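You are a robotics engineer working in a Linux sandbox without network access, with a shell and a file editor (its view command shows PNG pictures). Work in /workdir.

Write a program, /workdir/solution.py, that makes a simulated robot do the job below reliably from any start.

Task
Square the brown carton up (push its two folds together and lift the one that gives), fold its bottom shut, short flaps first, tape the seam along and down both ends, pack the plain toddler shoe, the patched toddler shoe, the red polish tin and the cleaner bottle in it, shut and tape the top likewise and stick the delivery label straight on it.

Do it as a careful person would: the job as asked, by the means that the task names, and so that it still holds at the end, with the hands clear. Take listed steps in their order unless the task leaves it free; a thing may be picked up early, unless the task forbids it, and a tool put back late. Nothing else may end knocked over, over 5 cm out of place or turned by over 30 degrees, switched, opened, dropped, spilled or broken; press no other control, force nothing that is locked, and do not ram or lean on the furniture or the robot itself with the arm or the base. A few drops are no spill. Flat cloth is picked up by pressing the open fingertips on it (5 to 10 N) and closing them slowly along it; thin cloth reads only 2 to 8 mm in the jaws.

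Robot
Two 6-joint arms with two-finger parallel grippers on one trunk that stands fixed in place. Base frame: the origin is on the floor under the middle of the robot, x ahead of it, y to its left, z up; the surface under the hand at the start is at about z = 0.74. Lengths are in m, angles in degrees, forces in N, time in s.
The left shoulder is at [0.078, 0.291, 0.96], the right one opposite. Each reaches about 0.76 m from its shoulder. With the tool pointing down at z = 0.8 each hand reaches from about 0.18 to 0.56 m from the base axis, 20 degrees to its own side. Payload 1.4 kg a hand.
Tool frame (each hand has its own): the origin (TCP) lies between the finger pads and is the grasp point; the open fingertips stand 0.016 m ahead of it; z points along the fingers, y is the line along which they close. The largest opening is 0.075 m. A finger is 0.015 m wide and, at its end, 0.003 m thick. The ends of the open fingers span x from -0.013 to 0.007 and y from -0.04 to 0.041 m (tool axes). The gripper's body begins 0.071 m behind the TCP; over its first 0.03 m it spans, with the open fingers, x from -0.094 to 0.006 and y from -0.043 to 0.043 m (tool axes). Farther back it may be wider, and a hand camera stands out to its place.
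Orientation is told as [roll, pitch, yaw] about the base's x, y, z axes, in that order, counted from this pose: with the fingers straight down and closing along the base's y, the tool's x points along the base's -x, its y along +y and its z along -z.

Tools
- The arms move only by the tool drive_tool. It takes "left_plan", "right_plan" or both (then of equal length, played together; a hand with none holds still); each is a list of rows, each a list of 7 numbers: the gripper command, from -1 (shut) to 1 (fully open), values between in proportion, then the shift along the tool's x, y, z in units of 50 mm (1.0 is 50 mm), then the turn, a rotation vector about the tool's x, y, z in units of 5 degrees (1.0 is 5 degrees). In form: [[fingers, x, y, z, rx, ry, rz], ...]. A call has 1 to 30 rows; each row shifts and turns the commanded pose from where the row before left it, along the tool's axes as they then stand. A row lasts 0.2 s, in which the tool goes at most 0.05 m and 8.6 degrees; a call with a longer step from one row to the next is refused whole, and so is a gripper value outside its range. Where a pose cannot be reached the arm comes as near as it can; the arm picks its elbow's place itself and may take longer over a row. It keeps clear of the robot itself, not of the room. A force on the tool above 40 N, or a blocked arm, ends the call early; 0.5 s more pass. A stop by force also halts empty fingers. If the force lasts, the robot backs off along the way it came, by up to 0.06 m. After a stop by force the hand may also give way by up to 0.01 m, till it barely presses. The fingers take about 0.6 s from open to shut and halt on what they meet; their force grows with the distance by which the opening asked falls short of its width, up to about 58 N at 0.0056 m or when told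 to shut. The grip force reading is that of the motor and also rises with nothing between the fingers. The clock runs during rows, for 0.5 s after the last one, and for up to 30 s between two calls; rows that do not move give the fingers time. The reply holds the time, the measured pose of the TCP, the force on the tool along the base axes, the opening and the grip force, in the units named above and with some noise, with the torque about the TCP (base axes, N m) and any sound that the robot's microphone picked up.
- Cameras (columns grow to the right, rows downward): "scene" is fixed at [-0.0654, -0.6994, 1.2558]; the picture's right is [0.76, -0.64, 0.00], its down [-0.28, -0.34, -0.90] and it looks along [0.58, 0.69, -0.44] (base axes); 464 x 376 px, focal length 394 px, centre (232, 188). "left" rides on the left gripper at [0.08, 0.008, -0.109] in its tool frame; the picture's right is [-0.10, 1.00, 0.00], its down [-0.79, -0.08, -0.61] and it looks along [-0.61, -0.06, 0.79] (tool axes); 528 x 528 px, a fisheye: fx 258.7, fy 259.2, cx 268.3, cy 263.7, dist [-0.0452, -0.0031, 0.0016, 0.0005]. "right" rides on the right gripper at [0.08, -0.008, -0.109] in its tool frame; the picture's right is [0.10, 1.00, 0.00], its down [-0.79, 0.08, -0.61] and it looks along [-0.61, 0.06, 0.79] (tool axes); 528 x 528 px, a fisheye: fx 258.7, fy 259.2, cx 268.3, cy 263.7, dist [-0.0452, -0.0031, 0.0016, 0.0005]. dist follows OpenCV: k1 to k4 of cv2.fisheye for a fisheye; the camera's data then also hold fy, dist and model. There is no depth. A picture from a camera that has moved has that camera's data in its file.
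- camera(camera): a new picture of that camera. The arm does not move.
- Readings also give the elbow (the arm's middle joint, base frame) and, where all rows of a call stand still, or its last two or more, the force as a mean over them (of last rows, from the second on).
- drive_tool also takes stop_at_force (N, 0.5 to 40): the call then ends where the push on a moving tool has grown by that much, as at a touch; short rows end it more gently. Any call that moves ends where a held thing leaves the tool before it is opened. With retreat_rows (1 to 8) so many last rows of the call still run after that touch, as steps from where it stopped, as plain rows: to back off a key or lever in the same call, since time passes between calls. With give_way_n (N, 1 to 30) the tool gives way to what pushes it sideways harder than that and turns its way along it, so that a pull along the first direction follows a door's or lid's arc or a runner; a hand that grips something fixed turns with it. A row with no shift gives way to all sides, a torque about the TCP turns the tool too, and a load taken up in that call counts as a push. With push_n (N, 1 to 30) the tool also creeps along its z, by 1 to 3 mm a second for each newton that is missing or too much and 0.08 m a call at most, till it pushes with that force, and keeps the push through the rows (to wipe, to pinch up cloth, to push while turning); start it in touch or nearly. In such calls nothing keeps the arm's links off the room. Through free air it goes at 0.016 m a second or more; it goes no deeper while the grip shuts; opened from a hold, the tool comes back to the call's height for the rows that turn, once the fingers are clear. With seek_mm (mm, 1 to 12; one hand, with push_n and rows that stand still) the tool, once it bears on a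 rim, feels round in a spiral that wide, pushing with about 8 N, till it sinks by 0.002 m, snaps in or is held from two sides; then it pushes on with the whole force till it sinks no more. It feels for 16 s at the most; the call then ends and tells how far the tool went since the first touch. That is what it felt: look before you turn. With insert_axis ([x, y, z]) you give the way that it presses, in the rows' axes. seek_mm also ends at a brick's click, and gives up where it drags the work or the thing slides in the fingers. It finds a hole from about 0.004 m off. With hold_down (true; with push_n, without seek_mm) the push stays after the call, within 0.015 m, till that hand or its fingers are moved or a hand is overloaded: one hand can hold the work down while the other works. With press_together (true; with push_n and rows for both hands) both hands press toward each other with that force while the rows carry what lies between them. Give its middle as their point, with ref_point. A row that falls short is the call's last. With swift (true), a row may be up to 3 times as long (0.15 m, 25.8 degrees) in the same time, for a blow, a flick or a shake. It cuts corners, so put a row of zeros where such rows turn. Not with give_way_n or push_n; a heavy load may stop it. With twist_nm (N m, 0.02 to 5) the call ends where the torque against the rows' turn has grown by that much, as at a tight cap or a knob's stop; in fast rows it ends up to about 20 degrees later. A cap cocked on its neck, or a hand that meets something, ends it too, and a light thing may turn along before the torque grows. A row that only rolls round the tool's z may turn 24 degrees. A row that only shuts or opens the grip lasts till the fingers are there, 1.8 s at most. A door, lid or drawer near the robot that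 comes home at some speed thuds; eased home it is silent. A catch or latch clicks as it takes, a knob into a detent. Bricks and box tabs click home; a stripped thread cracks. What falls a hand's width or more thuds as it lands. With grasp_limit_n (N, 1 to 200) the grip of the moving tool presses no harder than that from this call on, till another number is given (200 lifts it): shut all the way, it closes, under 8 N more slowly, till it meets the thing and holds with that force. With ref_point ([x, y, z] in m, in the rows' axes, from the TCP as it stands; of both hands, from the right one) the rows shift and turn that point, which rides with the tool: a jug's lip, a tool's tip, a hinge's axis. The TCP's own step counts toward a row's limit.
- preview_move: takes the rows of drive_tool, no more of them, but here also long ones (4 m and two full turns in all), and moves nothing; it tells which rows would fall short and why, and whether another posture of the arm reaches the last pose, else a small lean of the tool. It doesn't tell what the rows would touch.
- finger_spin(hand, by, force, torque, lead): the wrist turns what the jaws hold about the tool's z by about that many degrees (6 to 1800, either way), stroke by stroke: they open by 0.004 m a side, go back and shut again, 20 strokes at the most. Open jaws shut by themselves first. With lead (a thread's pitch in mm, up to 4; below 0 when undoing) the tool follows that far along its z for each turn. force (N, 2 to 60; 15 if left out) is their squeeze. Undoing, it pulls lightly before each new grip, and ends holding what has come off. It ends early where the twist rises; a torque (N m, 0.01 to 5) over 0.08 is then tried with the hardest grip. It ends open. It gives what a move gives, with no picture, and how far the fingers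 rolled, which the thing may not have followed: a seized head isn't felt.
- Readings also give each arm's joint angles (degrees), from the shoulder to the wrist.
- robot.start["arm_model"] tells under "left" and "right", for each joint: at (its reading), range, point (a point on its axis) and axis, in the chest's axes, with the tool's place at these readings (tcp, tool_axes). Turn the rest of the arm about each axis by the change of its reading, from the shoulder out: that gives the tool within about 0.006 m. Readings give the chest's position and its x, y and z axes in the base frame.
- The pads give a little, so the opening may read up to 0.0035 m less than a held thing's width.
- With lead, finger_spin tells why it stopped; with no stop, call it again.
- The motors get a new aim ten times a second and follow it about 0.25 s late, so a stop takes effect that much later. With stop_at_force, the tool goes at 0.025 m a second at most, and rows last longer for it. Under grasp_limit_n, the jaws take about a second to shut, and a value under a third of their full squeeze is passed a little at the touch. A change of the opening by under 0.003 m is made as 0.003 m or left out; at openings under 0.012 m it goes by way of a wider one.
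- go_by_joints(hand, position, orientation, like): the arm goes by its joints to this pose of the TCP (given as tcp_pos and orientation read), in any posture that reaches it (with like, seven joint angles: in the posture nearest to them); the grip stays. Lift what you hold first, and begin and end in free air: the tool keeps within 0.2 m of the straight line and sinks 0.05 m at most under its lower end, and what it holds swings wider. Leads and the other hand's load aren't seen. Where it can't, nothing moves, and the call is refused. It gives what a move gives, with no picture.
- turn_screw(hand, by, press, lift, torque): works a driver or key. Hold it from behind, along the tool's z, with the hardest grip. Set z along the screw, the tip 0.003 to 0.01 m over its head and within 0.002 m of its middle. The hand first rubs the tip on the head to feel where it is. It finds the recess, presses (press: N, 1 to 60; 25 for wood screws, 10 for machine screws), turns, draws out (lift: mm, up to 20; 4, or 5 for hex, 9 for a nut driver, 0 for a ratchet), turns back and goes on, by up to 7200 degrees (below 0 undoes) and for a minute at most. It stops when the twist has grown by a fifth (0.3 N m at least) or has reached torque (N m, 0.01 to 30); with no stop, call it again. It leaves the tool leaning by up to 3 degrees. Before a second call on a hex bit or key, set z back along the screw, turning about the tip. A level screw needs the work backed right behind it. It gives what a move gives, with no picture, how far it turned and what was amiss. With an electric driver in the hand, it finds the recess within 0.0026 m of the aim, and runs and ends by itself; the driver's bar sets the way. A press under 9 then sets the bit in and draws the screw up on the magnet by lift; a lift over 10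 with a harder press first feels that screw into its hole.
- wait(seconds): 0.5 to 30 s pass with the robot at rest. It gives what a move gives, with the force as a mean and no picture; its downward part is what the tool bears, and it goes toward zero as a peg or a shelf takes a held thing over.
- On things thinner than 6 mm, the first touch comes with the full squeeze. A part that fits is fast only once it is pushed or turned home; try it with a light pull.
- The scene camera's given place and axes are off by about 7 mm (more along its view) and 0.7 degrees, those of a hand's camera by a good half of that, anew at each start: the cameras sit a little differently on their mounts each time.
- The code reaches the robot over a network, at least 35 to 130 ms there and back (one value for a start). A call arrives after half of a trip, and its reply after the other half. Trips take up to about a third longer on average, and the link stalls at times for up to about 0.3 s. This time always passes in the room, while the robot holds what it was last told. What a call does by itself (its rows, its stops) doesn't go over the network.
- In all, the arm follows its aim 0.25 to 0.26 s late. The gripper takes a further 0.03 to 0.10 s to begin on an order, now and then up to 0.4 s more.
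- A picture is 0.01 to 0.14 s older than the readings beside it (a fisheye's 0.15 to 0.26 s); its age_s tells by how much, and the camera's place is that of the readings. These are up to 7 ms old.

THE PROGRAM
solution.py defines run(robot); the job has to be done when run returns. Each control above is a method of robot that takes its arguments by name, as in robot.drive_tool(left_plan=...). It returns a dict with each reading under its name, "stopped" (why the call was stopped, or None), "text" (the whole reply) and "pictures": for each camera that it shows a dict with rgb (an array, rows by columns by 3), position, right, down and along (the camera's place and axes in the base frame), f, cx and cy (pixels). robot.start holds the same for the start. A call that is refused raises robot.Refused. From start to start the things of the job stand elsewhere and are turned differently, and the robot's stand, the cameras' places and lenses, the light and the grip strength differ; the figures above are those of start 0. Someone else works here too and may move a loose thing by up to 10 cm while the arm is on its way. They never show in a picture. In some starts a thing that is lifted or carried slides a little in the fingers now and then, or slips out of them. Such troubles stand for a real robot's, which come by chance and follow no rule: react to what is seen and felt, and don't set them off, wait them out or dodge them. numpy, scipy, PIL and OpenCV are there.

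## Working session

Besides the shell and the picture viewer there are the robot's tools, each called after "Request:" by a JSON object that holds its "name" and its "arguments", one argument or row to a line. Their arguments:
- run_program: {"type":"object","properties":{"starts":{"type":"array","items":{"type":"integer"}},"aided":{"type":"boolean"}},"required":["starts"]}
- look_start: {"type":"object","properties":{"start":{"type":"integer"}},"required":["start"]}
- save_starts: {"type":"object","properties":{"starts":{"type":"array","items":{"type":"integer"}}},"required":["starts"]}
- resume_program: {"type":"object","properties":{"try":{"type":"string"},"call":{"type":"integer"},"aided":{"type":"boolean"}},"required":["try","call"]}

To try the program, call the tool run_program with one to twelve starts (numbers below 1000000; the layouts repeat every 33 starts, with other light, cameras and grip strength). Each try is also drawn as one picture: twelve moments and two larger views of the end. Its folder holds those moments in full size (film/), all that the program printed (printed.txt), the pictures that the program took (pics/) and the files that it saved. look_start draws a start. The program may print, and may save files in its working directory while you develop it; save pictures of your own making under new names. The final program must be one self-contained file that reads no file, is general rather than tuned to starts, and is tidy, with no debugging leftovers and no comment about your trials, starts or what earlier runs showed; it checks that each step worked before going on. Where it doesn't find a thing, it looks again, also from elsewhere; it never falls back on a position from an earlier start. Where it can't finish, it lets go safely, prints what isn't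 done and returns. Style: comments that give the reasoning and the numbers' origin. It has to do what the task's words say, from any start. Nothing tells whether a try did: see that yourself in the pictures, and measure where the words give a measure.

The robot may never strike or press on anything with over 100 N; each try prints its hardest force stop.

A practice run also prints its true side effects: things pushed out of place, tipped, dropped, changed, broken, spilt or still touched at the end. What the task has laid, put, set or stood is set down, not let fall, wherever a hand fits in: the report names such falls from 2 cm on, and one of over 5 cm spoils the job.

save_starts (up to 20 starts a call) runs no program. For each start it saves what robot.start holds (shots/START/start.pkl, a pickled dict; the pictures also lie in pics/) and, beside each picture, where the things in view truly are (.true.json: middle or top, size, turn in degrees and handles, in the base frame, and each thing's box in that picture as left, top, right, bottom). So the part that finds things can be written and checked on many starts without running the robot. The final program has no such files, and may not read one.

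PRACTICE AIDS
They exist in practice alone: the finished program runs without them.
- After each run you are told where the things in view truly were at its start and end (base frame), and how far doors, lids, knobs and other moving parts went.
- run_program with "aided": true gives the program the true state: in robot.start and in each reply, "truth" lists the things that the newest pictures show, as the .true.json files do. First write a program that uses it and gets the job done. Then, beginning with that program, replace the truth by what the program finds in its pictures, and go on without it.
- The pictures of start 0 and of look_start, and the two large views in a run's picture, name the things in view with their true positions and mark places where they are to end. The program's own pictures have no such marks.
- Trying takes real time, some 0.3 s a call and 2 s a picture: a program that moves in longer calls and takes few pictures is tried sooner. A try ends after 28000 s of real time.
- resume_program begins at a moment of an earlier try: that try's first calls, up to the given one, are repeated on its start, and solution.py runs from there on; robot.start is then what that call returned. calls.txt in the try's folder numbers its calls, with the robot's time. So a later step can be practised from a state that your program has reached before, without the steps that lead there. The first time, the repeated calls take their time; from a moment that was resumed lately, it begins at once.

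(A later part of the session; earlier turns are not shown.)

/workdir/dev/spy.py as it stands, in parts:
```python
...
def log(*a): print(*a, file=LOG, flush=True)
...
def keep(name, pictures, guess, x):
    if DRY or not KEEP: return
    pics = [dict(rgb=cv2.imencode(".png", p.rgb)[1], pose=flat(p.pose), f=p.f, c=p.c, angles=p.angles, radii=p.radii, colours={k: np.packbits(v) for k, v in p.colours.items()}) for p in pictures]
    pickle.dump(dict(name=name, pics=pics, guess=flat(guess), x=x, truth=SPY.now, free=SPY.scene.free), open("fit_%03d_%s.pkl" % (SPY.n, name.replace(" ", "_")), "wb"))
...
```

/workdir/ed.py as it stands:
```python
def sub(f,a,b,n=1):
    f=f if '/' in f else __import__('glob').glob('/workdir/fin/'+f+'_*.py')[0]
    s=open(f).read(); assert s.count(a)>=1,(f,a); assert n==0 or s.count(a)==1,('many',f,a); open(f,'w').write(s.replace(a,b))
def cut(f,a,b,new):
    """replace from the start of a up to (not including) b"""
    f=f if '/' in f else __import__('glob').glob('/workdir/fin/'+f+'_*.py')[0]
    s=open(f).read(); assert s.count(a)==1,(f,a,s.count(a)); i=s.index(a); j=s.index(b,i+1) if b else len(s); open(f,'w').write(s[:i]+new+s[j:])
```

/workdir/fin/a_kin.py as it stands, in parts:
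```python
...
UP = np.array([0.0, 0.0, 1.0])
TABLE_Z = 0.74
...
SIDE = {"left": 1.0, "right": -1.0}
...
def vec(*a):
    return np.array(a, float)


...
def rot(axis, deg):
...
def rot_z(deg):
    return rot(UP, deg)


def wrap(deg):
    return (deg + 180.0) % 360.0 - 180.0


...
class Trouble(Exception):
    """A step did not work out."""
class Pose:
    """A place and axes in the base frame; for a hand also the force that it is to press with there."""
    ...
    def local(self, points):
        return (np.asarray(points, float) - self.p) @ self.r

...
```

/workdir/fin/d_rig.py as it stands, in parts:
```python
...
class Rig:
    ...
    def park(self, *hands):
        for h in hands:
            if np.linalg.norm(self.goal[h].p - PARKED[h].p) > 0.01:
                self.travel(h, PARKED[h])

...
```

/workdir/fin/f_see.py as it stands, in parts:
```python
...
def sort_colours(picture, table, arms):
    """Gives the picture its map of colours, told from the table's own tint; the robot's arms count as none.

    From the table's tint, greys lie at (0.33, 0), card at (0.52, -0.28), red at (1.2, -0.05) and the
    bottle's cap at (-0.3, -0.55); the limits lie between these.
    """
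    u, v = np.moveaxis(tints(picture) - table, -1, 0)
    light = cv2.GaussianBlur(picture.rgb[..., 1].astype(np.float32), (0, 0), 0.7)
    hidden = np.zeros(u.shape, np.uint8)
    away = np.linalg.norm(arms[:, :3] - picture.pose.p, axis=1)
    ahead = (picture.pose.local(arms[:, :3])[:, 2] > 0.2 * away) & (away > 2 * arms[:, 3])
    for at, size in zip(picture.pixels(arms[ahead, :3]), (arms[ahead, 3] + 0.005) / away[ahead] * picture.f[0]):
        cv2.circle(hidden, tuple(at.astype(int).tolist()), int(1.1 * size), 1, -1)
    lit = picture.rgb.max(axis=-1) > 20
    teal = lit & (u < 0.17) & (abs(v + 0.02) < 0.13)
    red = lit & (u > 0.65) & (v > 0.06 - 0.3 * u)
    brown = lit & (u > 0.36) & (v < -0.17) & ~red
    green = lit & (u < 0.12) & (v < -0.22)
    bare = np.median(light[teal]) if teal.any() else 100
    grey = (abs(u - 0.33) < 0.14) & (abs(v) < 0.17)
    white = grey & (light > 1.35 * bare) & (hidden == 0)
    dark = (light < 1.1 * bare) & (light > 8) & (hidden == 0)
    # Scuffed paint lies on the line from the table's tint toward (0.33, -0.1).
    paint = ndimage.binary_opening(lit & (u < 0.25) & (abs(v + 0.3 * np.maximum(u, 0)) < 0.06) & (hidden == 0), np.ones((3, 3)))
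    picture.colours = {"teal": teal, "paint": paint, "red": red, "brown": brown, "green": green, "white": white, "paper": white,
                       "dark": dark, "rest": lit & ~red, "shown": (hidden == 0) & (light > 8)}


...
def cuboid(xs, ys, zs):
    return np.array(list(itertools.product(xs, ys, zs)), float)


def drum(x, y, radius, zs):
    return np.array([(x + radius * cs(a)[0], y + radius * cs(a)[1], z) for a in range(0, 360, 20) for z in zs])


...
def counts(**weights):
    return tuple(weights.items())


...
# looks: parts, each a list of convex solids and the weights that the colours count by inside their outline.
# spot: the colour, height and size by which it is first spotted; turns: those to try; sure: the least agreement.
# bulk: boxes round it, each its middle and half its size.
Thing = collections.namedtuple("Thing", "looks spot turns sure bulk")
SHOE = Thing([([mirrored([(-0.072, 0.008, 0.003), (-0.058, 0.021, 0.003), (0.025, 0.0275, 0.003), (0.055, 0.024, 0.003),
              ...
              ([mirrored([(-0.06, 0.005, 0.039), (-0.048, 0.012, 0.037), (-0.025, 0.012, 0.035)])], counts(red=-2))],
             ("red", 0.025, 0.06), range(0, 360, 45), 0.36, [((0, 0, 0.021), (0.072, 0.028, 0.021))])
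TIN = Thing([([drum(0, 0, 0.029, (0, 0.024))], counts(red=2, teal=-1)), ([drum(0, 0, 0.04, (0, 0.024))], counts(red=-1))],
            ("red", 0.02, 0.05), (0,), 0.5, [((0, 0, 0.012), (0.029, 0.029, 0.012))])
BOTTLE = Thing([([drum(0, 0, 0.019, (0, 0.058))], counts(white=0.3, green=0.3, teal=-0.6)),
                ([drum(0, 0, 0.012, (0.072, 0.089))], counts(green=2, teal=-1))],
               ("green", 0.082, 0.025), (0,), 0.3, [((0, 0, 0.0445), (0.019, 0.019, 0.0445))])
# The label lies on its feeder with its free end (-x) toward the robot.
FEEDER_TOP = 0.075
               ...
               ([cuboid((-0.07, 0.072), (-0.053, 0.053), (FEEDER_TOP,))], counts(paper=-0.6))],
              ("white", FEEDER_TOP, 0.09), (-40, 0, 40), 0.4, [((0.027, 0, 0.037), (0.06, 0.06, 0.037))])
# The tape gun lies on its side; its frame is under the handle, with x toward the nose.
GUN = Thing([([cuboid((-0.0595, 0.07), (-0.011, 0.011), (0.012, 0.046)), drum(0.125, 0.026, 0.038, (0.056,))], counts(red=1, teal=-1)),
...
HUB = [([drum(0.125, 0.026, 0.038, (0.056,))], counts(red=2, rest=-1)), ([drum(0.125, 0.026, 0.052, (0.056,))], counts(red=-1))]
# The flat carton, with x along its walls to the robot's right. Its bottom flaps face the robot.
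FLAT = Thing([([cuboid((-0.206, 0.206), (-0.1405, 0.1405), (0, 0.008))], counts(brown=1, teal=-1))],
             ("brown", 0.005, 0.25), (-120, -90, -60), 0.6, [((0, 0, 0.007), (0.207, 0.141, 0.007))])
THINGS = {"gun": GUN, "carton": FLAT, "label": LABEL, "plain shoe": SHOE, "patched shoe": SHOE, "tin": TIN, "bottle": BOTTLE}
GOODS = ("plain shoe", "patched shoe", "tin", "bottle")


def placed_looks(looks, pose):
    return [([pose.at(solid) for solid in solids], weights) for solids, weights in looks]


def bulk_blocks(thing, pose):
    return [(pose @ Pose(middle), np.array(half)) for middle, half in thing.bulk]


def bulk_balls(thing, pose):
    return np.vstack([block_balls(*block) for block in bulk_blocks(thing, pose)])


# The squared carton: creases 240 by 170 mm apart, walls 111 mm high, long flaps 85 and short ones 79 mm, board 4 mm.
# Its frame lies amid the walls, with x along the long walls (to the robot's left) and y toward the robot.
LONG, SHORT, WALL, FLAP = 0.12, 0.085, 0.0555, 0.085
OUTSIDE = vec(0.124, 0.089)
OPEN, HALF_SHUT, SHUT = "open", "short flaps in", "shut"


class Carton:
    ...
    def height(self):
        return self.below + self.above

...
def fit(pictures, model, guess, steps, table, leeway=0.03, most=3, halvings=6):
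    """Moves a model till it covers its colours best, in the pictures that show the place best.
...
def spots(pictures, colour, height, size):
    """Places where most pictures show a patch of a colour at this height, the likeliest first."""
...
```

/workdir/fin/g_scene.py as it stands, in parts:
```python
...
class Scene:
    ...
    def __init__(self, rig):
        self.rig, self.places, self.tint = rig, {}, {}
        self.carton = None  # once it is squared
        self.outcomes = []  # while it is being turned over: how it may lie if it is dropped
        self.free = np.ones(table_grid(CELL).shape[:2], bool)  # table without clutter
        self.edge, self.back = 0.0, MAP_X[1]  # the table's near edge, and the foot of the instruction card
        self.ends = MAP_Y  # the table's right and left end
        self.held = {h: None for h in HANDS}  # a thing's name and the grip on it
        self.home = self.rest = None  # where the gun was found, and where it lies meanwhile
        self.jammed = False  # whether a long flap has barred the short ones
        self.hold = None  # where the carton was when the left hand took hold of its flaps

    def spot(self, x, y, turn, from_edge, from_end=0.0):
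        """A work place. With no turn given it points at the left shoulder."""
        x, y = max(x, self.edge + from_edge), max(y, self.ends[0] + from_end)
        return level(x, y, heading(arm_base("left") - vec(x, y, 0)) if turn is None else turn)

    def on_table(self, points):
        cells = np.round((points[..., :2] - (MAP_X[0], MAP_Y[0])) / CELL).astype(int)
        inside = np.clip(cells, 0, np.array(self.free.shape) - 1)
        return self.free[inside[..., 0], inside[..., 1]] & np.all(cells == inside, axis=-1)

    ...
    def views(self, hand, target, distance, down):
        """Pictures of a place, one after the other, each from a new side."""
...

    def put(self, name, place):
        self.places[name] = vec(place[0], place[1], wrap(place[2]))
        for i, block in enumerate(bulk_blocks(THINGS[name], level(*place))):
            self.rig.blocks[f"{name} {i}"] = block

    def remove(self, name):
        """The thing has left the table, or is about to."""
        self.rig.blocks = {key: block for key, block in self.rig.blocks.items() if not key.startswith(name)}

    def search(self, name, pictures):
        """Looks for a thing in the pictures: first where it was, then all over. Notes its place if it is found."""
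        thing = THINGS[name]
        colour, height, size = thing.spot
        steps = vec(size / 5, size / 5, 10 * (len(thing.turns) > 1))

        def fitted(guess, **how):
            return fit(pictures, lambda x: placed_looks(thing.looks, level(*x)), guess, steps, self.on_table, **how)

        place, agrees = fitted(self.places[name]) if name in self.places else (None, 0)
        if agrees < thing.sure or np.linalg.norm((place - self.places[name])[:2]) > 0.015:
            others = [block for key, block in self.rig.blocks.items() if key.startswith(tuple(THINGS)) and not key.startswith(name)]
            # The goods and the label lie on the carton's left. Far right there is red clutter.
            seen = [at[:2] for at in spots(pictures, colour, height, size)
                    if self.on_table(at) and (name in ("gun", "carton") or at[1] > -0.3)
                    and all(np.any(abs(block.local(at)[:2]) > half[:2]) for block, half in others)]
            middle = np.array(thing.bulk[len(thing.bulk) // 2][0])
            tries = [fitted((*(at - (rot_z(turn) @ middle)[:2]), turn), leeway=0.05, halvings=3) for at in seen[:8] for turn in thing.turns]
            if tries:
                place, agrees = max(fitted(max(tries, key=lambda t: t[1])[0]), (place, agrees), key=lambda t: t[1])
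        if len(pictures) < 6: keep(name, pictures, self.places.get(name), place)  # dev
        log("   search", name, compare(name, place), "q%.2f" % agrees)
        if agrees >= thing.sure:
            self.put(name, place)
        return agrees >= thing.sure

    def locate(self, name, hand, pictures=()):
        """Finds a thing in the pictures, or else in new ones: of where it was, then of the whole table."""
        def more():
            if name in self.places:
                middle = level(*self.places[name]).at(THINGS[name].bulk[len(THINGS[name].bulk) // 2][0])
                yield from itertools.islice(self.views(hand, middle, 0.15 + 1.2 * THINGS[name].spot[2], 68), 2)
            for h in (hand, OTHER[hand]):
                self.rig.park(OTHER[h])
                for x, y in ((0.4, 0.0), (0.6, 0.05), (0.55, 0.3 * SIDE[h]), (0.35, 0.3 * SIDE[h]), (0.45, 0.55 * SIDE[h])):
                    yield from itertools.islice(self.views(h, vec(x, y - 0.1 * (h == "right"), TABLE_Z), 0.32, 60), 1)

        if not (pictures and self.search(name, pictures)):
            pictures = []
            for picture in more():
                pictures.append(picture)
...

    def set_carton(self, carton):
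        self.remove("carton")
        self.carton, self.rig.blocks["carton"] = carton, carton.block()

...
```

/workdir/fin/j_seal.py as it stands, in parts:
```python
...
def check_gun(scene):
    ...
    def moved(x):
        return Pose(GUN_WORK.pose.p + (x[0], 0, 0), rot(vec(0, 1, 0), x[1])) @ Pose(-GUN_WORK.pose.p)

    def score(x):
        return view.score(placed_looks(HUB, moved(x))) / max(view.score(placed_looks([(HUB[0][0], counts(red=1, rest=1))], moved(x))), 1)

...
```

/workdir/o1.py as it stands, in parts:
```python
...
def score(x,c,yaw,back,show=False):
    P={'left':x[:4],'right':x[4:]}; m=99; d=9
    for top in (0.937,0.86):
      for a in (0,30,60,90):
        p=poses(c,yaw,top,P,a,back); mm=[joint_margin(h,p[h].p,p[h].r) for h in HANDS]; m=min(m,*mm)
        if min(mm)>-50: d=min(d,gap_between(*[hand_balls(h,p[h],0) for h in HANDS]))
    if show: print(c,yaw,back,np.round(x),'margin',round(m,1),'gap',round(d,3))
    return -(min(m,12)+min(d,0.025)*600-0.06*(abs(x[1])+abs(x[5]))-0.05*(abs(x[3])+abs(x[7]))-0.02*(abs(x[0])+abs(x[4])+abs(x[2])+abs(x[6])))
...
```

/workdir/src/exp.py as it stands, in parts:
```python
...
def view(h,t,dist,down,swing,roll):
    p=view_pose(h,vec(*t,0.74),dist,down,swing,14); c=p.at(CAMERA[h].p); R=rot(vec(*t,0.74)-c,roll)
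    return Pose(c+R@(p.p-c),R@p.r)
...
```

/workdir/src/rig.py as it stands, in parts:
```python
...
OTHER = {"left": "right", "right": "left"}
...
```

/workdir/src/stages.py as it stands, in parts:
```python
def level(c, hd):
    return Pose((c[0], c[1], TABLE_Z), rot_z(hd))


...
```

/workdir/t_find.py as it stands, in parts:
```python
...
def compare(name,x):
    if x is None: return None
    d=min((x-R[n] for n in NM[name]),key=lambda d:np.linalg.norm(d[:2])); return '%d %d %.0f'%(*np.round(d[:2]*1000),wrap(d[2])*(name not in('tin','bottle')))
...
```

View /workdir/v/m1.png

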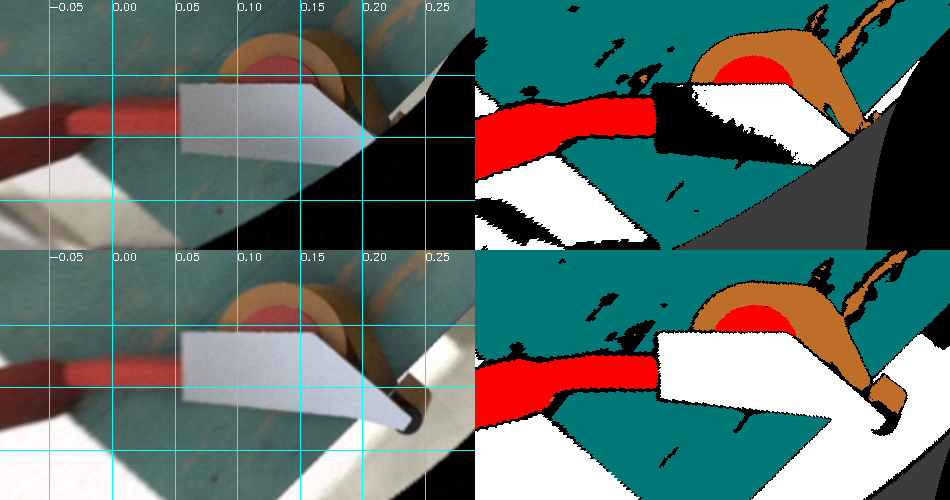

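```bash
cd /workdir && cp -r fin fin_107 && python3 - <<'E'
from ed import *
sub('f','''"dark": dark, "rest": lit & ~red,''','''"grey": lit & grey, "dark": dark, "rest": lit & ~red,''')
sub('f','''# spot: the colour, height and size by which it is first spotted; turns: those to try; sure: the least agreement.
# bulk: boxes round it, each its middle and half its size.
Thing = collections.namedtuple("Thing", "looks spot turns sure bulk")''','''# spot: the colour, place and size of the patch by which it is first spotted; turns: those to try; sure: the least
# agreement. bulk: boxes round it, each its middle and half its size. lie: its frame's pose when it has fallen over.
UPRIGHT = Pose((0, 0, 0))
Thing = collections.namedtuple("Thing", "looks spot turns sure bulk lie", defaults=(UPRIGHT,))''')
sub('f','("red", 0.025, 0.06)','("red", (0, 0, 0.025), 0.06)')
sub('f','("red", 0.02, 0.05)','("red", (0, 0, 0.02), 0.05)')
sub('f','("green", 0.082, 0.025)','("green", (0, 0, 0.082), 0.025)')
sub('f','("white", FEEDER_TOP, 0.09)','("white", (0.027, 0, FEEDER_TOP), 0.09)')
sub('f','("brown", 0.005, 0.25)','("brown", (0, 0, 0.005), 0.25)')
cut('f','# The tape gun lies on its side','# The flat carton, with x','''# The tape gun lies on its steel plate; its frame is under the handle, with x toward the nose.
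HANDLE, HUB = cuboid((-0.0595, 0.07), (-0.011, 0.011), (0.012, 0.046)), drum(0.125, 0.026, 0.038, (0.056,))
ROLLS = [drum(0.125, 0.026, 0.055, (0.006, 0.054)), drum(0.235, -0.035, 0.0125, (0.004, 0.054))]
PLATE = np.array([(0.05, -0.019, 0), (0.05, 0.036, 0), (0.155, 0.036, 0), (0.232, -0.03, 0), (0.23, -0.042, 0)])
GUN = Thing([([HANDLE, HUB], counts(red=1, teal=-1)), (ROLLS, counts(teal=-1))], ("red", (0.125, 0.026, 0.05), 0.06), range(-60, 121, 30), 0.55,
            [((0.005, 0, 0.029), (0.065, 0.012, 0.018)), ((0.125, 0.026, 0.029), (0.05, 0.055, 0.029)), ((0.21, -0.025, 0.029), (0.038, 0.023, 0.029))])
''')
sub('f','''GOODS = ("plain shoe", "patched shoe", "tin", "bottle")

''','''GOODS = ("plain shoe", "patched shoe", "tin", "bottle")


def fallen(thing, roll, pitch, height):
    """The thing rolled and pitched about the point 29 mm over its origin, which comes to lie at a height."""
    lie = Pose(height * UP, rot(vec(0, 1, 0), -pitch) @ rot(vec(1, 0, 0), roll)) @ Pose(-0.029 * UP)
    return thing._replace(turns=range(0, 360, 30), lie=lie if roll or pitch else UPRIGHT)


def fallen_gun(roll, pitch, height, *top):
    """All its lies count alike by outline and handle; wrong colours on what lies on top count against one."""
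    looks = [([HANDLE, PLATE, *ROLLS], counts(red=0.6, brown=0.6, grey=0.6, teal=-1)),
             ([np.minimum(HANDLE, (0.045, 1, 1))], counts(red=2, brown=-2, grey=-2)), *top]
    return fallen(GUN._replace(looks=looks, spot=("red", (0, 0, 0.029), 0.04)), roll, pitch, height)


# How things may lie after a fall. The gun: on its plate, the other way up, or on either edge.
FALLEN = {"gun": [fallen_gun(0, 0, 0.029, ([HUB], counts(rest=-2))), fallen_gun(180, 4, 0.021, ([PLATE], counts(red=-2, brown=-2))),
                  fallen_gun(90, 7, 0.018), fallen_gun(-90, 21, 0.032)],
          "bottle": [BOTTLE, fallen(BOTTLE, 0, 90, 0.019)]}

''')
sub('j','''        return view.score(placed_looks(HUB, moved(x))) / max(view.score(placed_looks([(HUB[0][0], counts(red=1, rest=1))], moved(x))), 1)''',
'''        hub, ring = moved(x).at(HUB), moved(x).at(drum(0.125, 0.026, 0.052, (0.056,)))
        return view.score([([hub], counts(red=2, rest=-1)), ([ring], counts(red=-1))]) / max(view.score([([hub], counts(red=1, rest=1))]), 1)''')
sub('g','''        self.carton = None  # once it is squared
''','''        self.shapes, self.dropped = dict(THINGS), set()  # how each thing lies, and which have fallen unseen
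        self.carton = None  # once it is squared
''')
cut('g','    def put(self, name, place):','    def remove(self','''    def put(self, name, place, shape=None):
        self.places[name], self.shapes[name] = vec(place[0], place[1], wrap(place[2])), shape or THINGS[name]
        for i, block in enumerate(bulk_blocks(THINGS[name], self.at(name))):
            self.rig.blocks[f"{name} {i}"] = block

    def at(self, name):
        return level(*self.places[name]) @ self.shapes[name].lie

''')
cut('g','    def search(self, name','    def set_carton','''    def search(self, name, pictures):
        """Looks for a thing in the pictures: first where it was, then all over. Notes its place if it is found."""
        def fitted(shape, guess, **how):
            steps = vec(shape.spot[2] / 5, shape.spot[2] / 5, 10 * (len(shape.turns) > 1))
            place, agrees = fit(pictures, lambda x: placed_looks(shape.looks, level(*x) @ shape.lie), guess, steps, self.on_table, **how)
            return agrees, place, shape

        def anywhere(shape):
            colour, patch, size = shape.spot[0], shape.lie.at(shape.spot[1]), shape.spot[2]
            others = [block for key, block in self.rig.blocks.items() if key.startswith(tuple(THINGS)) and not key.startswith(name)]
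            # The goods and the label lie on the carton's left. Far right there is red clutter.
            seen = [at[:2] for at in spots(pictures, colour, patch[2], size)
                    if self.on_table(at) and (name in ("gun", "carton") or at[1] > (-0.5 if name in self.dropped else -0.3))
                    and all(np.any(abs(block.local(at)[:2]) > half[:2]) for block, half in others)]
            tries = [fitted(shape, (*(at - (rot_z(turn) @ patch)[:2]), turn), leeway=0.05, halvings=3) for at in seen[:8] for turn in shape.turns]
            return fitted(shape, max(tries, key=lambda t: t[0])[1]) if tries else (0, None, shape)

        shape = THINGS[name] if self.shapes[name].lie is UPRIGHT else self.shapes[name]
        if name in self.dropped:
            agrees, place, shape = max(map(anywhere, FALLEN.get(name, [shape])), key=lambda t: t[0])
        else:
            agrees, place, _ = fitted(shape, self.places[name]) if name in self.places else (0, None, shape)
            if agrees < shape.sure or np.linalg.norm((place - self.places[name])[:2]) > 0.015:
                agrees, place, _ = max(anywhere(shape), (agrees, place, shape), key=lambda t: t[0])
        if len(pictures) < 6: keep(name, pictures, self.places.get(name), place)  # dev
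        log("   search", name, compare(name, place), "q%.2f" % agrees, "" if shape.lie is UPRIGHT else shape.lie.r[2].round(1))
        if agrees >= shape.sure:
            self.put(name, place, shape)
            self.dropped.discard(name)
        return agrees >= shape.sure

    def locate(self, name, hand, pictures=()):
        """Finds a thing in the pictures, or else in new ones: of where it was, then of the whole table."""
        def more():
            if name in self.places:
                distance = 0.15 + 1.2 * THINGS[name].spot[2] + 0.12 * (name in self.dropped)
                yield from itertools.islice(self.views(hand, self.at(name).at(THINGS[name].spot[1]) * (1, 1, 0) + TABLE_Z * UP, distance, 68), 2)
            for h in (hand, OTHER[hand]):
                self.rig.park(OTHER[h])
                for x, y in ((0.4, 0.0), (0.6, 0.05), (0.55, 0.3 * SIDE[h]), (0.35, 0.3 * SIDE[h]), (0.45, 0.55 * SIDE[h])):
                    yield from itertools.islice(self.views(h, vec(x, y - 0.1 * (h == "right"), TABLE_Z), 0.32, 60), 1)

        if not (pictures and self.search(name, pictures)):
            pictures = []
            for picture in more():
                pictures.append(picture)
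                if len(pictures) > (name in self.dropped) and self.search(name, pictures):  # it takes two to tell how it lies
                    break
            else:
                raise Trouble(f"the {name} is not to be seen")
            if len(pictures) > 2:
                self.rig.park(OTHER[hand])
        return self.at(name)

''')
E
grep -n "def at\|def local\|def __matmul__\|def toward\|def shifted" -A3 fin/a_kin.py | head -40; sed -n 118,135p fin/i_carton.py
```

```text
153:    def __matmul__(self, other):
154-        return Pose(self.at(other.p), self.r @ other.r, self.push)
155-
156:    def at(self, local):
157-        return np.asarray(local, float) @ self.r.T + self.p
158-
159:    def local(self, points):
160-        return (np.asarray(points, float) - self.p) @ self.r
161-
162-    def inverse(self):
--
165:    def shifted(self, by):
166-        return Pose(self.p + by, self.r, self.push)
167-
168-    def pressing(self, push):
--
171:    def toward(self, other, share):
172-        turn = Rotation.from_rotvec(np.radians(turn_between(self.r, other.r)) * share).as_matrix()
173-        return Pose(self.p + (other.p - self.p) * share, self.r @ turn, self.push + (other.push - self.push) * share)
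174-
    off = rig.pose(hand).at(FINGERTIP)[2] - start.at(FINGERTIP)[2] + 0.012
    rig.move(speed=0.05, rest=1, **{hand: start})
    log("   table", hand, round(off, 4))
    return np.clip(off, -0.003, 0.003)


def square_up(scene):
    """The left fingertips back the left fold; the right ones push the right fold toward it and lift it."""
    rig, flat = scene.rig, level(*scene.places["carton"])
    ahead = backstop_lean(scene, flat)

    def fold(angle):
        """The right fold's crease when the walls stand at an angle, and the line to it from the left fold."""
        place = LOWER_CREASE + 2 * SHORT * vec(cs(angle)[0], 0, cs(angle)[1])
        return place + found, unit(place - LEFT_FOLD)

    def on_edge(angle, push=0.0, out=0.0):
        """The fingertips' edge, for they alone have friction, on that crease."""
```

```bash
cd /workdir && ls && wc -l fin/*.py && cat fin/f_see.py
```

```text
__pycache__
ba0.py
ba1.py
ba2.py
build.sh
ctx.sh
dev
dry.py
dryall.sh
dumptrue.py
ed.py
exp_pack.py
fin
fin_107
fitk.py
go.py
kept.py
last.sh
lay.py
lg.sh
mont.py
o1.py
o10.py
o11.py
o12.py
o13.py
o14.py
o15.py
o16.py
o17.py
o18.py
o19.py
o2.py
o20.py
o21.py
o3.py
o4.py
o5.py
o6.py
o7.py
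o8.py
o9.py
off.py
pics
probe
reach.py
runs
shape.py
shots
show.py
solution.py
src
st
start0
sum.sh
surv.py
sv.py
t1.py
t2.py
t3.py
t_body.py
t_body2.py
t_body3.py
t_cal.py
t_find.py
t_fit.py
t_gun.py
t_k.py
t_k2.py
t_k3.py
t_lab.py
t_model.py
t_state.py
t_tin.py
t_true.py
t_x.py
v
vlib.py
zoom.py
   206 fin/a_kin.py
    29 fin/b_cam.py
    57 fin/c_shape.py
   241 fin/d_rig.py
    96 fin/e_calib.py
   281 fin/f_see.py
   247 fin/g_scene.py
   252 fin/h_goods.py
   327 fin/i_carton.py
   332 fin/j_seal.py
    95 fin/k_job.py
  2163 total


def table_tint(pictures):
    return np.median(np.vstack([tints(picture)[is_teal(picture)] for picture in pictures]), axis=0)


def sort_colours(picture, table, arms):
    """Gives the picture its map of colours, told from the table's own tint; the robot's arms count as none.

    From the table's tint, greys lie at (0.33, 0), card at (0.52, -0.28), red at (1.2, -0.05) and the
    bottle's cap at (-0.3, -0.55); the limits lie between these.
    """
    u, v = np.moveaxis(tints(picture) - table, -1, 0)
    light = cv2.GaussianBlur(picture.rgb[..., 1].astype(np.float32), (0, 0), 0.7)
    hidden = np.zeros(u.shape, np.uint8)
    away = np.linalg.norm(arms[:, :3] - picture.pose.p, axis=1)
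    ahead = (picture.pose.local(arms[:, :3])[:, 2] > 0.2 * away) & (away > 2 * arms[:, 3])
    for at, size in zip(picture.pixels(arms[ahead, :3]), (arms[ahead, 3] + 0.005) / away[ahead] * picture.f[0]):
        cv2.circle(hidden, tuple(at.astype(int).tolist()), int(1.1 * size), 1, -1)
    lit = picture.rgb.max(axis=-1) > 20
    teal = lit & (u < 0.17) & (abs(v + 0.02) < 0.13)
    red = lit & (u > 0.65) & (v > 0.06 - 0.3 * u)
    brown = lit & (u > 0.36) & (v < -0.17) & ~red
    green = lit & (u < 0.12) & (v < -0.22)
    bare = np.median(light[teal]) if teal.any() else 100
    grey = (abs(u - 0.33) < 0.14) & (abs(v) < 0.17)
    white = grey & (light > 1.35 * bare) & (hidden == 0)
    dark = (light < 1.1 * bare) & (light > 8) & (hidden == 0)
    # Scuffed paint lies on the line from the table's tint toward (0.33, -0.1).
    paint = ndimage.binary_opening(lit & (u < 0.25) & (abs(v + 0.3 * np.maximum(u, 0)) < 0.06) & (hidden == 0), np.ones((3, 3)))
    picture.colours = {"teal": teal, "paint": paint, "red": red, "brown": brown, "green": green, "white": white, "paper": white,
                       "grey": lit & grey, "dark": dark, "rest": lit & ~red, "shown": (hidden == 0) & (light > 8)}


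# The room's walls are brown and white, too: these colours tell of the carton and the label only where the table is behind.
ONLY_OVER_TABLE = {"brown", "paper"}


class View:
    """One place of a picture as a pinhole camera would see it, so that straight edges are straight."""

    HALF = 110  # pixels

    def __init__(self, picture, centre, radius, table):
        ray = centre - picture.pose.p
        self.picture, self.pose = picture, Pose(picture.pose.p, tool_axes(ray, picture.pose.r[:, 0]))
        self.f = self.HALF / math.tan(math.asin(min(radius / np.linalg.norm(ray), 0.88)))
        across = (np.arange(2 * self.HALF + 1) - self.HALF) / self.f
        x, y = np.meshgrid(across, across)
        rays = np.stack([x, y, np.ones_like(x)], axis=-1) @ self.pose.r.T
        self.at = picture.pixels(self.pose.p + rays).astype(np.float32)
        self.over_table = table(self.pose.p + rays * (TABLE_Z - self.pose.p[2]) / np.minimum(rays[..., 2:], -1e-3))
        self.maps = {}

    def worth(self, weights):
        """What each pixel tells for a part whose colours count by these weights."""
        if weights not in self.maps:
            self.maps[weights] = sum(weight * (self.over_table if name in ONLY_OVER_TABLE else 1) * cv2.remap(
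                self.picture.colours[name].astype(np.float32), self.at[..., 0], self.at[..., 1], cv2.INTER_LINEAR)
                for name, weight in weights).astype(np.float32)
        return self.maps[weights]

    def outline(self, solids):
        mask = np.zeros(self.at.shape[:2], np.uint8)
        for corners in solids:
            q = self.pose.local(corners)
            at = np.clip(q[:, :2] / np.maximum(q[:, 2:], 0.01) * self.f + self.HALF, -3000, 3000)
            cv2.fillConvexPoly(mask, cv2.convexHull(np.round(16 * at).astype(np.int32)), 1, shift=4)
        return mask

    def score(self, parts):
        total = 0.0
        for solids, weights in parts:
            mask = self.outline(solids)
            total += cv2.mean(self.worth(weights), mask)[0] * cv2.countNonZero(mask)
        return total


def climb(score, start, steps, halvings):
    """Compass search: it copes with a score that counts whole pixels."""
    x, best, steps = np.array(start, float), score(start), np.array(steps, float)
    for _ in range(halvings):
        for _ in range(12):
            before = x
            for move in np.diag(steps)[steps > 0]:
                for sign in (1, -1):
                    value = score(x + sign * move)
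                    if value > best:
                        x, best = x + sign * move, value
                        break
            if before is x:
                break
            value = score(2 * x - before)
            if value > best:
                x, best = 2 * x - before, value
        steps /= 2
    return x, best


def cuboid(xs, ys, zs):
    return np.array(list(itertools.product(xs, ys, zs)), float)


def drum(x, y, radius, zs):
    return np.array([(x + radius * cs(a)[0], y + radius * cs(a)[1], z) for a in range(0, 360, 20) for z in zs])


def mirrored(points):
    return np.array([(x, side * y, z) for x, y, z in points for side in (1, -1)])


def level(x, y, turn):
    return Pose((x, y, TABLE_Z), rot_z(turn))


def counts(**weights):
    return tuple(weights.items())


# A thing, in its own frame (on the table, under its middle); all sizes were measured in the pictures.
# looks: parts, each a list of convex solids and the weights that the colours count by inside their outline.
# spot: the colour, place and size of the patch by which it is first spotted; turns: those to try; sure: the least
# agreement. bulk: boxes round it, each its middle and half its size. lie: its frame's pose when it has fallen over.
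UPRIGHT = Pose((0, 0, 0))
Thing = collections.namedtuple("Thing", "looks spot turns sure bulk lie", defaults=(UPRIGHT,))
SHOE = Thing([([mirrored([(-0.072, 0.008, 0.003), (-0.058, 0.021, 0.003), (0.025, 0.0275, 0.003), (0.055, 0.024, 0.003),
                          (0.072, 0.009, 0.005), (0.06, 0.014, 0.018), (0.025, 0.018, 0.026), (-0.005, 0.006, 0.04),
                          (-0.055, 0.017, 0.039), (-0.068, 0.006, 0.042)])], counts(red=1, teal=-1)),
              # The opening, which is not red, tells the heel from the toe.
              ([mirrored([(-0.06, 0.005, 0.039), (-0.048, 0.012, 0.037), (-0.025, 0.012, 0.035)])], counts(red=-2))],
             ("red", (0, 0, 0.025), 0.06), range(0, 360, 45), 0.36, [((0, 0, 0.021), (0.072, 0.028, 0.021))])
TIN = Thing([([drum(0, 0, 0.029, (0, 0.024))], counts(red=2, teal=-1)), ([drum(0, 0, 0.04, (0, 0.024))], counts(red=-1))],
            ("red", (0, 0, 0.02), 0.05), (0,), 0.5, [((0, 0, 0.012), (0.029, 0.029, 0.012))])
BOTTLE = Thing([([drum(0, 0, 0.019, (0, 0.058))], counts(white=0.3, green=0.3, teal=-0.6)),
                ([drum(0, 0, 0.012, (0.072, 0.089))], counts(green=2, teal=-1))],
               ("green", (0, 0, 0.082), 0.025), (0,), 0.3, [((0, 0, 0.0445), (0.019, 0.019, 0.0445))])
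# The label lies on its feeder with its free end (-x) toward the robot.
FEEDER_TOP = 0.075
LABEL = Thing([([cuboid((-0.057, 0.057), (-0.038, 0.038), (FEEDER_TOP,))], counts(paper=1.6, dark=-0.7)),
               ([cuboid((-0.07, 0.072), (-0.053, 0.053), (FEEDER_TOP,))], counts(paper=-0.6))],
              ("white", (0.027, 0, FEEDER_TOP), 0.09), (-40, 0, 40), 0.4, [((0.027, 0, 0.037), (0.06, 0.06, 0.037))])
# The tape gun lies on its steel plate; its frame is under the handle, with x toward the nose.
HANDLE, HUB = cuboid((-0.0595, 0.07), (-0.011, 0.011), (0.012, 0.046)), drum(0.125, 0.026, 0.038, (0.056,))
ROLLS = [drum(0.125, 0.026, 0.055, (0.006, 0.054)), drum(0.235, -0.035, 0.0125, (0.004, 0.054))]
PLATE = np.array([(0.05, -0.019, 0), (0.05, 0.036, 0), (0.155, 0.036, 0), (0.232, -0.03, 0), (0.23, -0.042, 0)])
GUN = Thing([([HANDLE, HUB], counts(red=1, teal=-1)), (ROLLS, counts(teal=-1))], ("red", (0.125, 0.026, 0.05), 0.06), range(-60, 121, 30), 0.55,
            [((0.005, 0, 0.029), (0.065, 0.012, 0.018)), ((0.125, 0.026, 0.029), (0.05, 0.055, 0.029)), ((0.21, -0.025, 0.029), (0.038, 0.023, 0.029))])
# The flat carton, with x along its walls to the robot's right. Its bottom flaps face the robot.
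FLAT = Thing([([cuboid((-0.206, 0.206), (-0.1405, 0.1405), (0, 0.008))], counts(brown=1, teal=-1))],
             ("brown", (0, 0, 0.005), 0.25), (-120, -90, -60), 0.6, [((0, 0, 0.007), (0.207, 0.141, 0.007))])
THINGS = {"gun": GUN, "carton": FLAT, "label": LABEL, "plain shoe": SHOE, "patched shoe": SHOE, "tin": TIN, "bottle": BOTTLE}
GOODS = ("plain shoe", "patched shoe", "tin", "bottle")


def fallen(thing, roll, pitch, height):
    """The thing rolled and pitched about the point 29 mm over its origin, which comes to lie at a height."""
    lie = Pose(height * UP, rot(vec(0, 1, 0), -pitch) @ rot(vec(1, 0, 0), roll)) @ Pose(-0.029 * UP)
    return thing._replace(turns=range(0, 360, 30), lie=lie if roll or pitch else UPRIGHT)


def fallen_gun(roll, pitch, height, *top):
    """All its lies count alike by outline and handle; wrong colours on what lies on top count against one."""
    looks = [([HANDLE, PLATE, *ROLLS], counts(red=0.6, brown=0.6, grey=0.6, teal=-1)),
             ([np.minimum(HANDLE, (0.045, 1, 1))], counts(red=2, brown=-2, grey=-2)), *top]
    return fallen(GUN._replace(looks=looks, spot=("red", (0, 0, 0.029), 0.04)), roll, pitch, height)


# How things may lie after a fall. The gun: on its plate, the other way up, or on either edge.
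FALLEN = {"gun": [fallen_gun(0, 0, 0.029, ([HUB], counts(rest=-2))), fallen_gun(180, 4, 0.021, ([PLATE], counts(red=-2, brown=-2))),
                  fallen_gun(90, 7, 0.018), fallen_gun(-90, 21, 0.032)],
          "bottle": [BOTTLE, fallen(BOTTLE, 0, 90, 0.019)]}


def placed_looks(looks, pose):
    return [([pose.at(solid) for solid in solids], weights) for solids, weights in looks]


def bulk_blocks(thing, pose):
    return [(pose @ Pose(middle), np.array(half)) for middle, half in thing.bulk]


def bulk_balls(thing, pose):
    return np.vstack([block_balls(*block) for block in bulk_blocks(thing, pose)])


# The squared carton: creases 240 by 170 mm apart, walls 111 mm high, long flaps 85 and short ones 79 mm, board 4 mm.
# Its frame lies amid the walls, with x along the long walls (to the robot's left) and y toward the robot.
LONG, SHORT, WALL, FLAP = 0.12, 0.085, 0.0555, 0.085
OUTSIDE = vec(0.124, 0.089)
OPEN, HALF_SHUT, SHUT = "open", "short flaps in", "shut"


class Carton:
    """The squared carton: where it is, whether it lies on a long wall, and how its two ends are."""

    def __init__(self, place, lying, lower, upper, shear=None):
        if shear is None:  # the shut bottom holds the walls 2 degrees off square
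            shear = -2.0 if lower == SHUT else 2.0 if upper == SHUT else 0.0
        self.place, self.lying, self.lower, self.upper, self.shear = np.array(place, float), lying, lower, upper, shear
        self.below, self.above = (WALL + (0.0025 if end == SHUT else FLAP + 0.001) for end in (lower, upper))

    def frame(self):
        """On the table under the walls' middle."""
        return level(*self.place)

    def walls(self):
        """The walls' frame. When it lies, its upper end faces the robot."""
        if self.lying:
            return self.frame() @ Pose((0, 0, 0.004 + SHORT * cs(self.shear)[0]), rot(vec(1, 0, 0), -90))
        return self.frame() @ Pose((0, 0, self.below))

    def height(self):
        return self.below + self.above

    def block(self):
        half = vec(OUTSIDE[0] + abs(SHORT * cs(self.shear)[1]), OUTSIDE[1], self.height() / 2)
        return self.walls() @ Pose((0, 0, (self.above - self.below) / 2)), half

    def looks(self):
        def plate(xs, ys, zs):
            corners = cuboid(xs, ys, zs)
            return corners + np.outer(corners[:, 1], (-cs(self.shear)[1], cs(self.shear)[0] - 1, 0))
        x, y = OUTSIDE
        ends = [-self.below + 0.006 * (self.lower == OPEN), self.above - 0.006 if self.upper == OPEN else WALL]
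        solids = [plate((0.001 - LONG, LONG - 0.001), (side * y, side * SHORT), (-self.below, self.above)) for side in (1, -1)]
        solids += [plate((side * x, side * LONG), (0.002 - SHORT, SHORT - 0.002), ends) for side in (1, -1)]
        solids += [plate((-LONG, LONG), (-y, y), (z,)) for z, end in ((-self.below, self.lower), (self.above, self.upper)) if end == SHUT]
        if self.upper == HALF_SHUT:
            solids += [plate((side * x, side * 0.043), (-SHORT, SHORT), (WALL,)) for side in (1, -1)]
        # Card that shows round the outline counts against it.
        round_it = plate((-x - 0.03, x + 0.03), (-y - 0.03, y + 0.03), (-self.below - 0.03, self.above + 0.03))
        return placed_looks([(solids, counts(brown=2, teal=-1, white=-1)), ([round_it], counts(brown=-1))], self.walls())

    def at(self, x):
        """The same carton at other numbers: its place, and its shear if there is a fourth."""
        return Carton(x[:3], self.lying, self.lower, self.upper, *x[3:])


def fit(pictures, model, guess, steps, table, leeway=0.03, most=3, halvings=6):
    """Moves a model till it covers its colours best, in the pictures that show the place best.

    Returns its numbers and how well they agree: 1 where all of its outline has the right colour.
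    """
    corners = np.vstack(model(guess)[0][0])
    centre = (corners.min(axis=0) + corners.max(axis=0)) / 2
    radius = max(np.linalg.norm(solid - centre, axis=1).max() for solids, _ in model(guess) for solid in solids) + leeway

    def shows(picture):
        at = picture.pixels(np.vstack([corners, centre]))
        inside = np.linalg.norm(at - picture.c, axis=1) < 250
        column, row = np.clip(at.astype(int), 0, np.array(picture.rgb.shape[:2]) - 1).T
        ray = centre - picture.pose.p
        return np.mean(inside & picture.colours["shown"][row, column]) ** 2 * -ray[2] / (ray @ ray)

    views = [View(picture, centre, radius, table) for picture in sorted(pictures, key=shows)[-most:] if shows(picture) > 0.1]
    if not views:
        return np.array(guess, float), 0.0
    areas = []  # what can't be told does not count against the model, up to half of it
    for view in views:
        solids, weights = model(guess)[0]
        mask, told = view.outline(solids), view.worth(counts(shown=1)) * (view.over_table if ONLY_OVER_TABLE & dict(weights).keys() else 1)
        areas.append(max(cv2.countNonZero(mask), 1) * max(0.5, cv2.mean(told, mask)[0]))

    def score(x):
        parts = model(x)
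        return np.mean([view.score(parts) / area for view, area in zip(views, areas)])

    return climb(score, guess, steps, halvings)


def spots(pictures, colour, height, size):
    """Places where most pictures show a patch of a colour at this height, the likeliest first."""
    grid = table_grid(0.005) + height * UP
    votes, seen = 0.0, 0.5
    for picture in pictures:
        near = np.linalg.norm(grid - picture.pose.p, axis=-1) < 0.65
        shown = near * picture.sample(picture.colours["shown"].astype(np.float32), grid)
        votes, seen = votes + shown * picture.sample(picture.colours[colour].astype(np.float32), grid), seen + shown
    share = ndimage.gaussian_filter(votes / seen, size / 0.015) - ndimage.gaussian_filter(votes / seen, size / 0.006)
    peaks = (share == ndimage.maximum_filter(share, int(size / 0.005) | 1)) & (share > 0.05)
    return grid[peaks][np.argsort(-share[peaks])]
```

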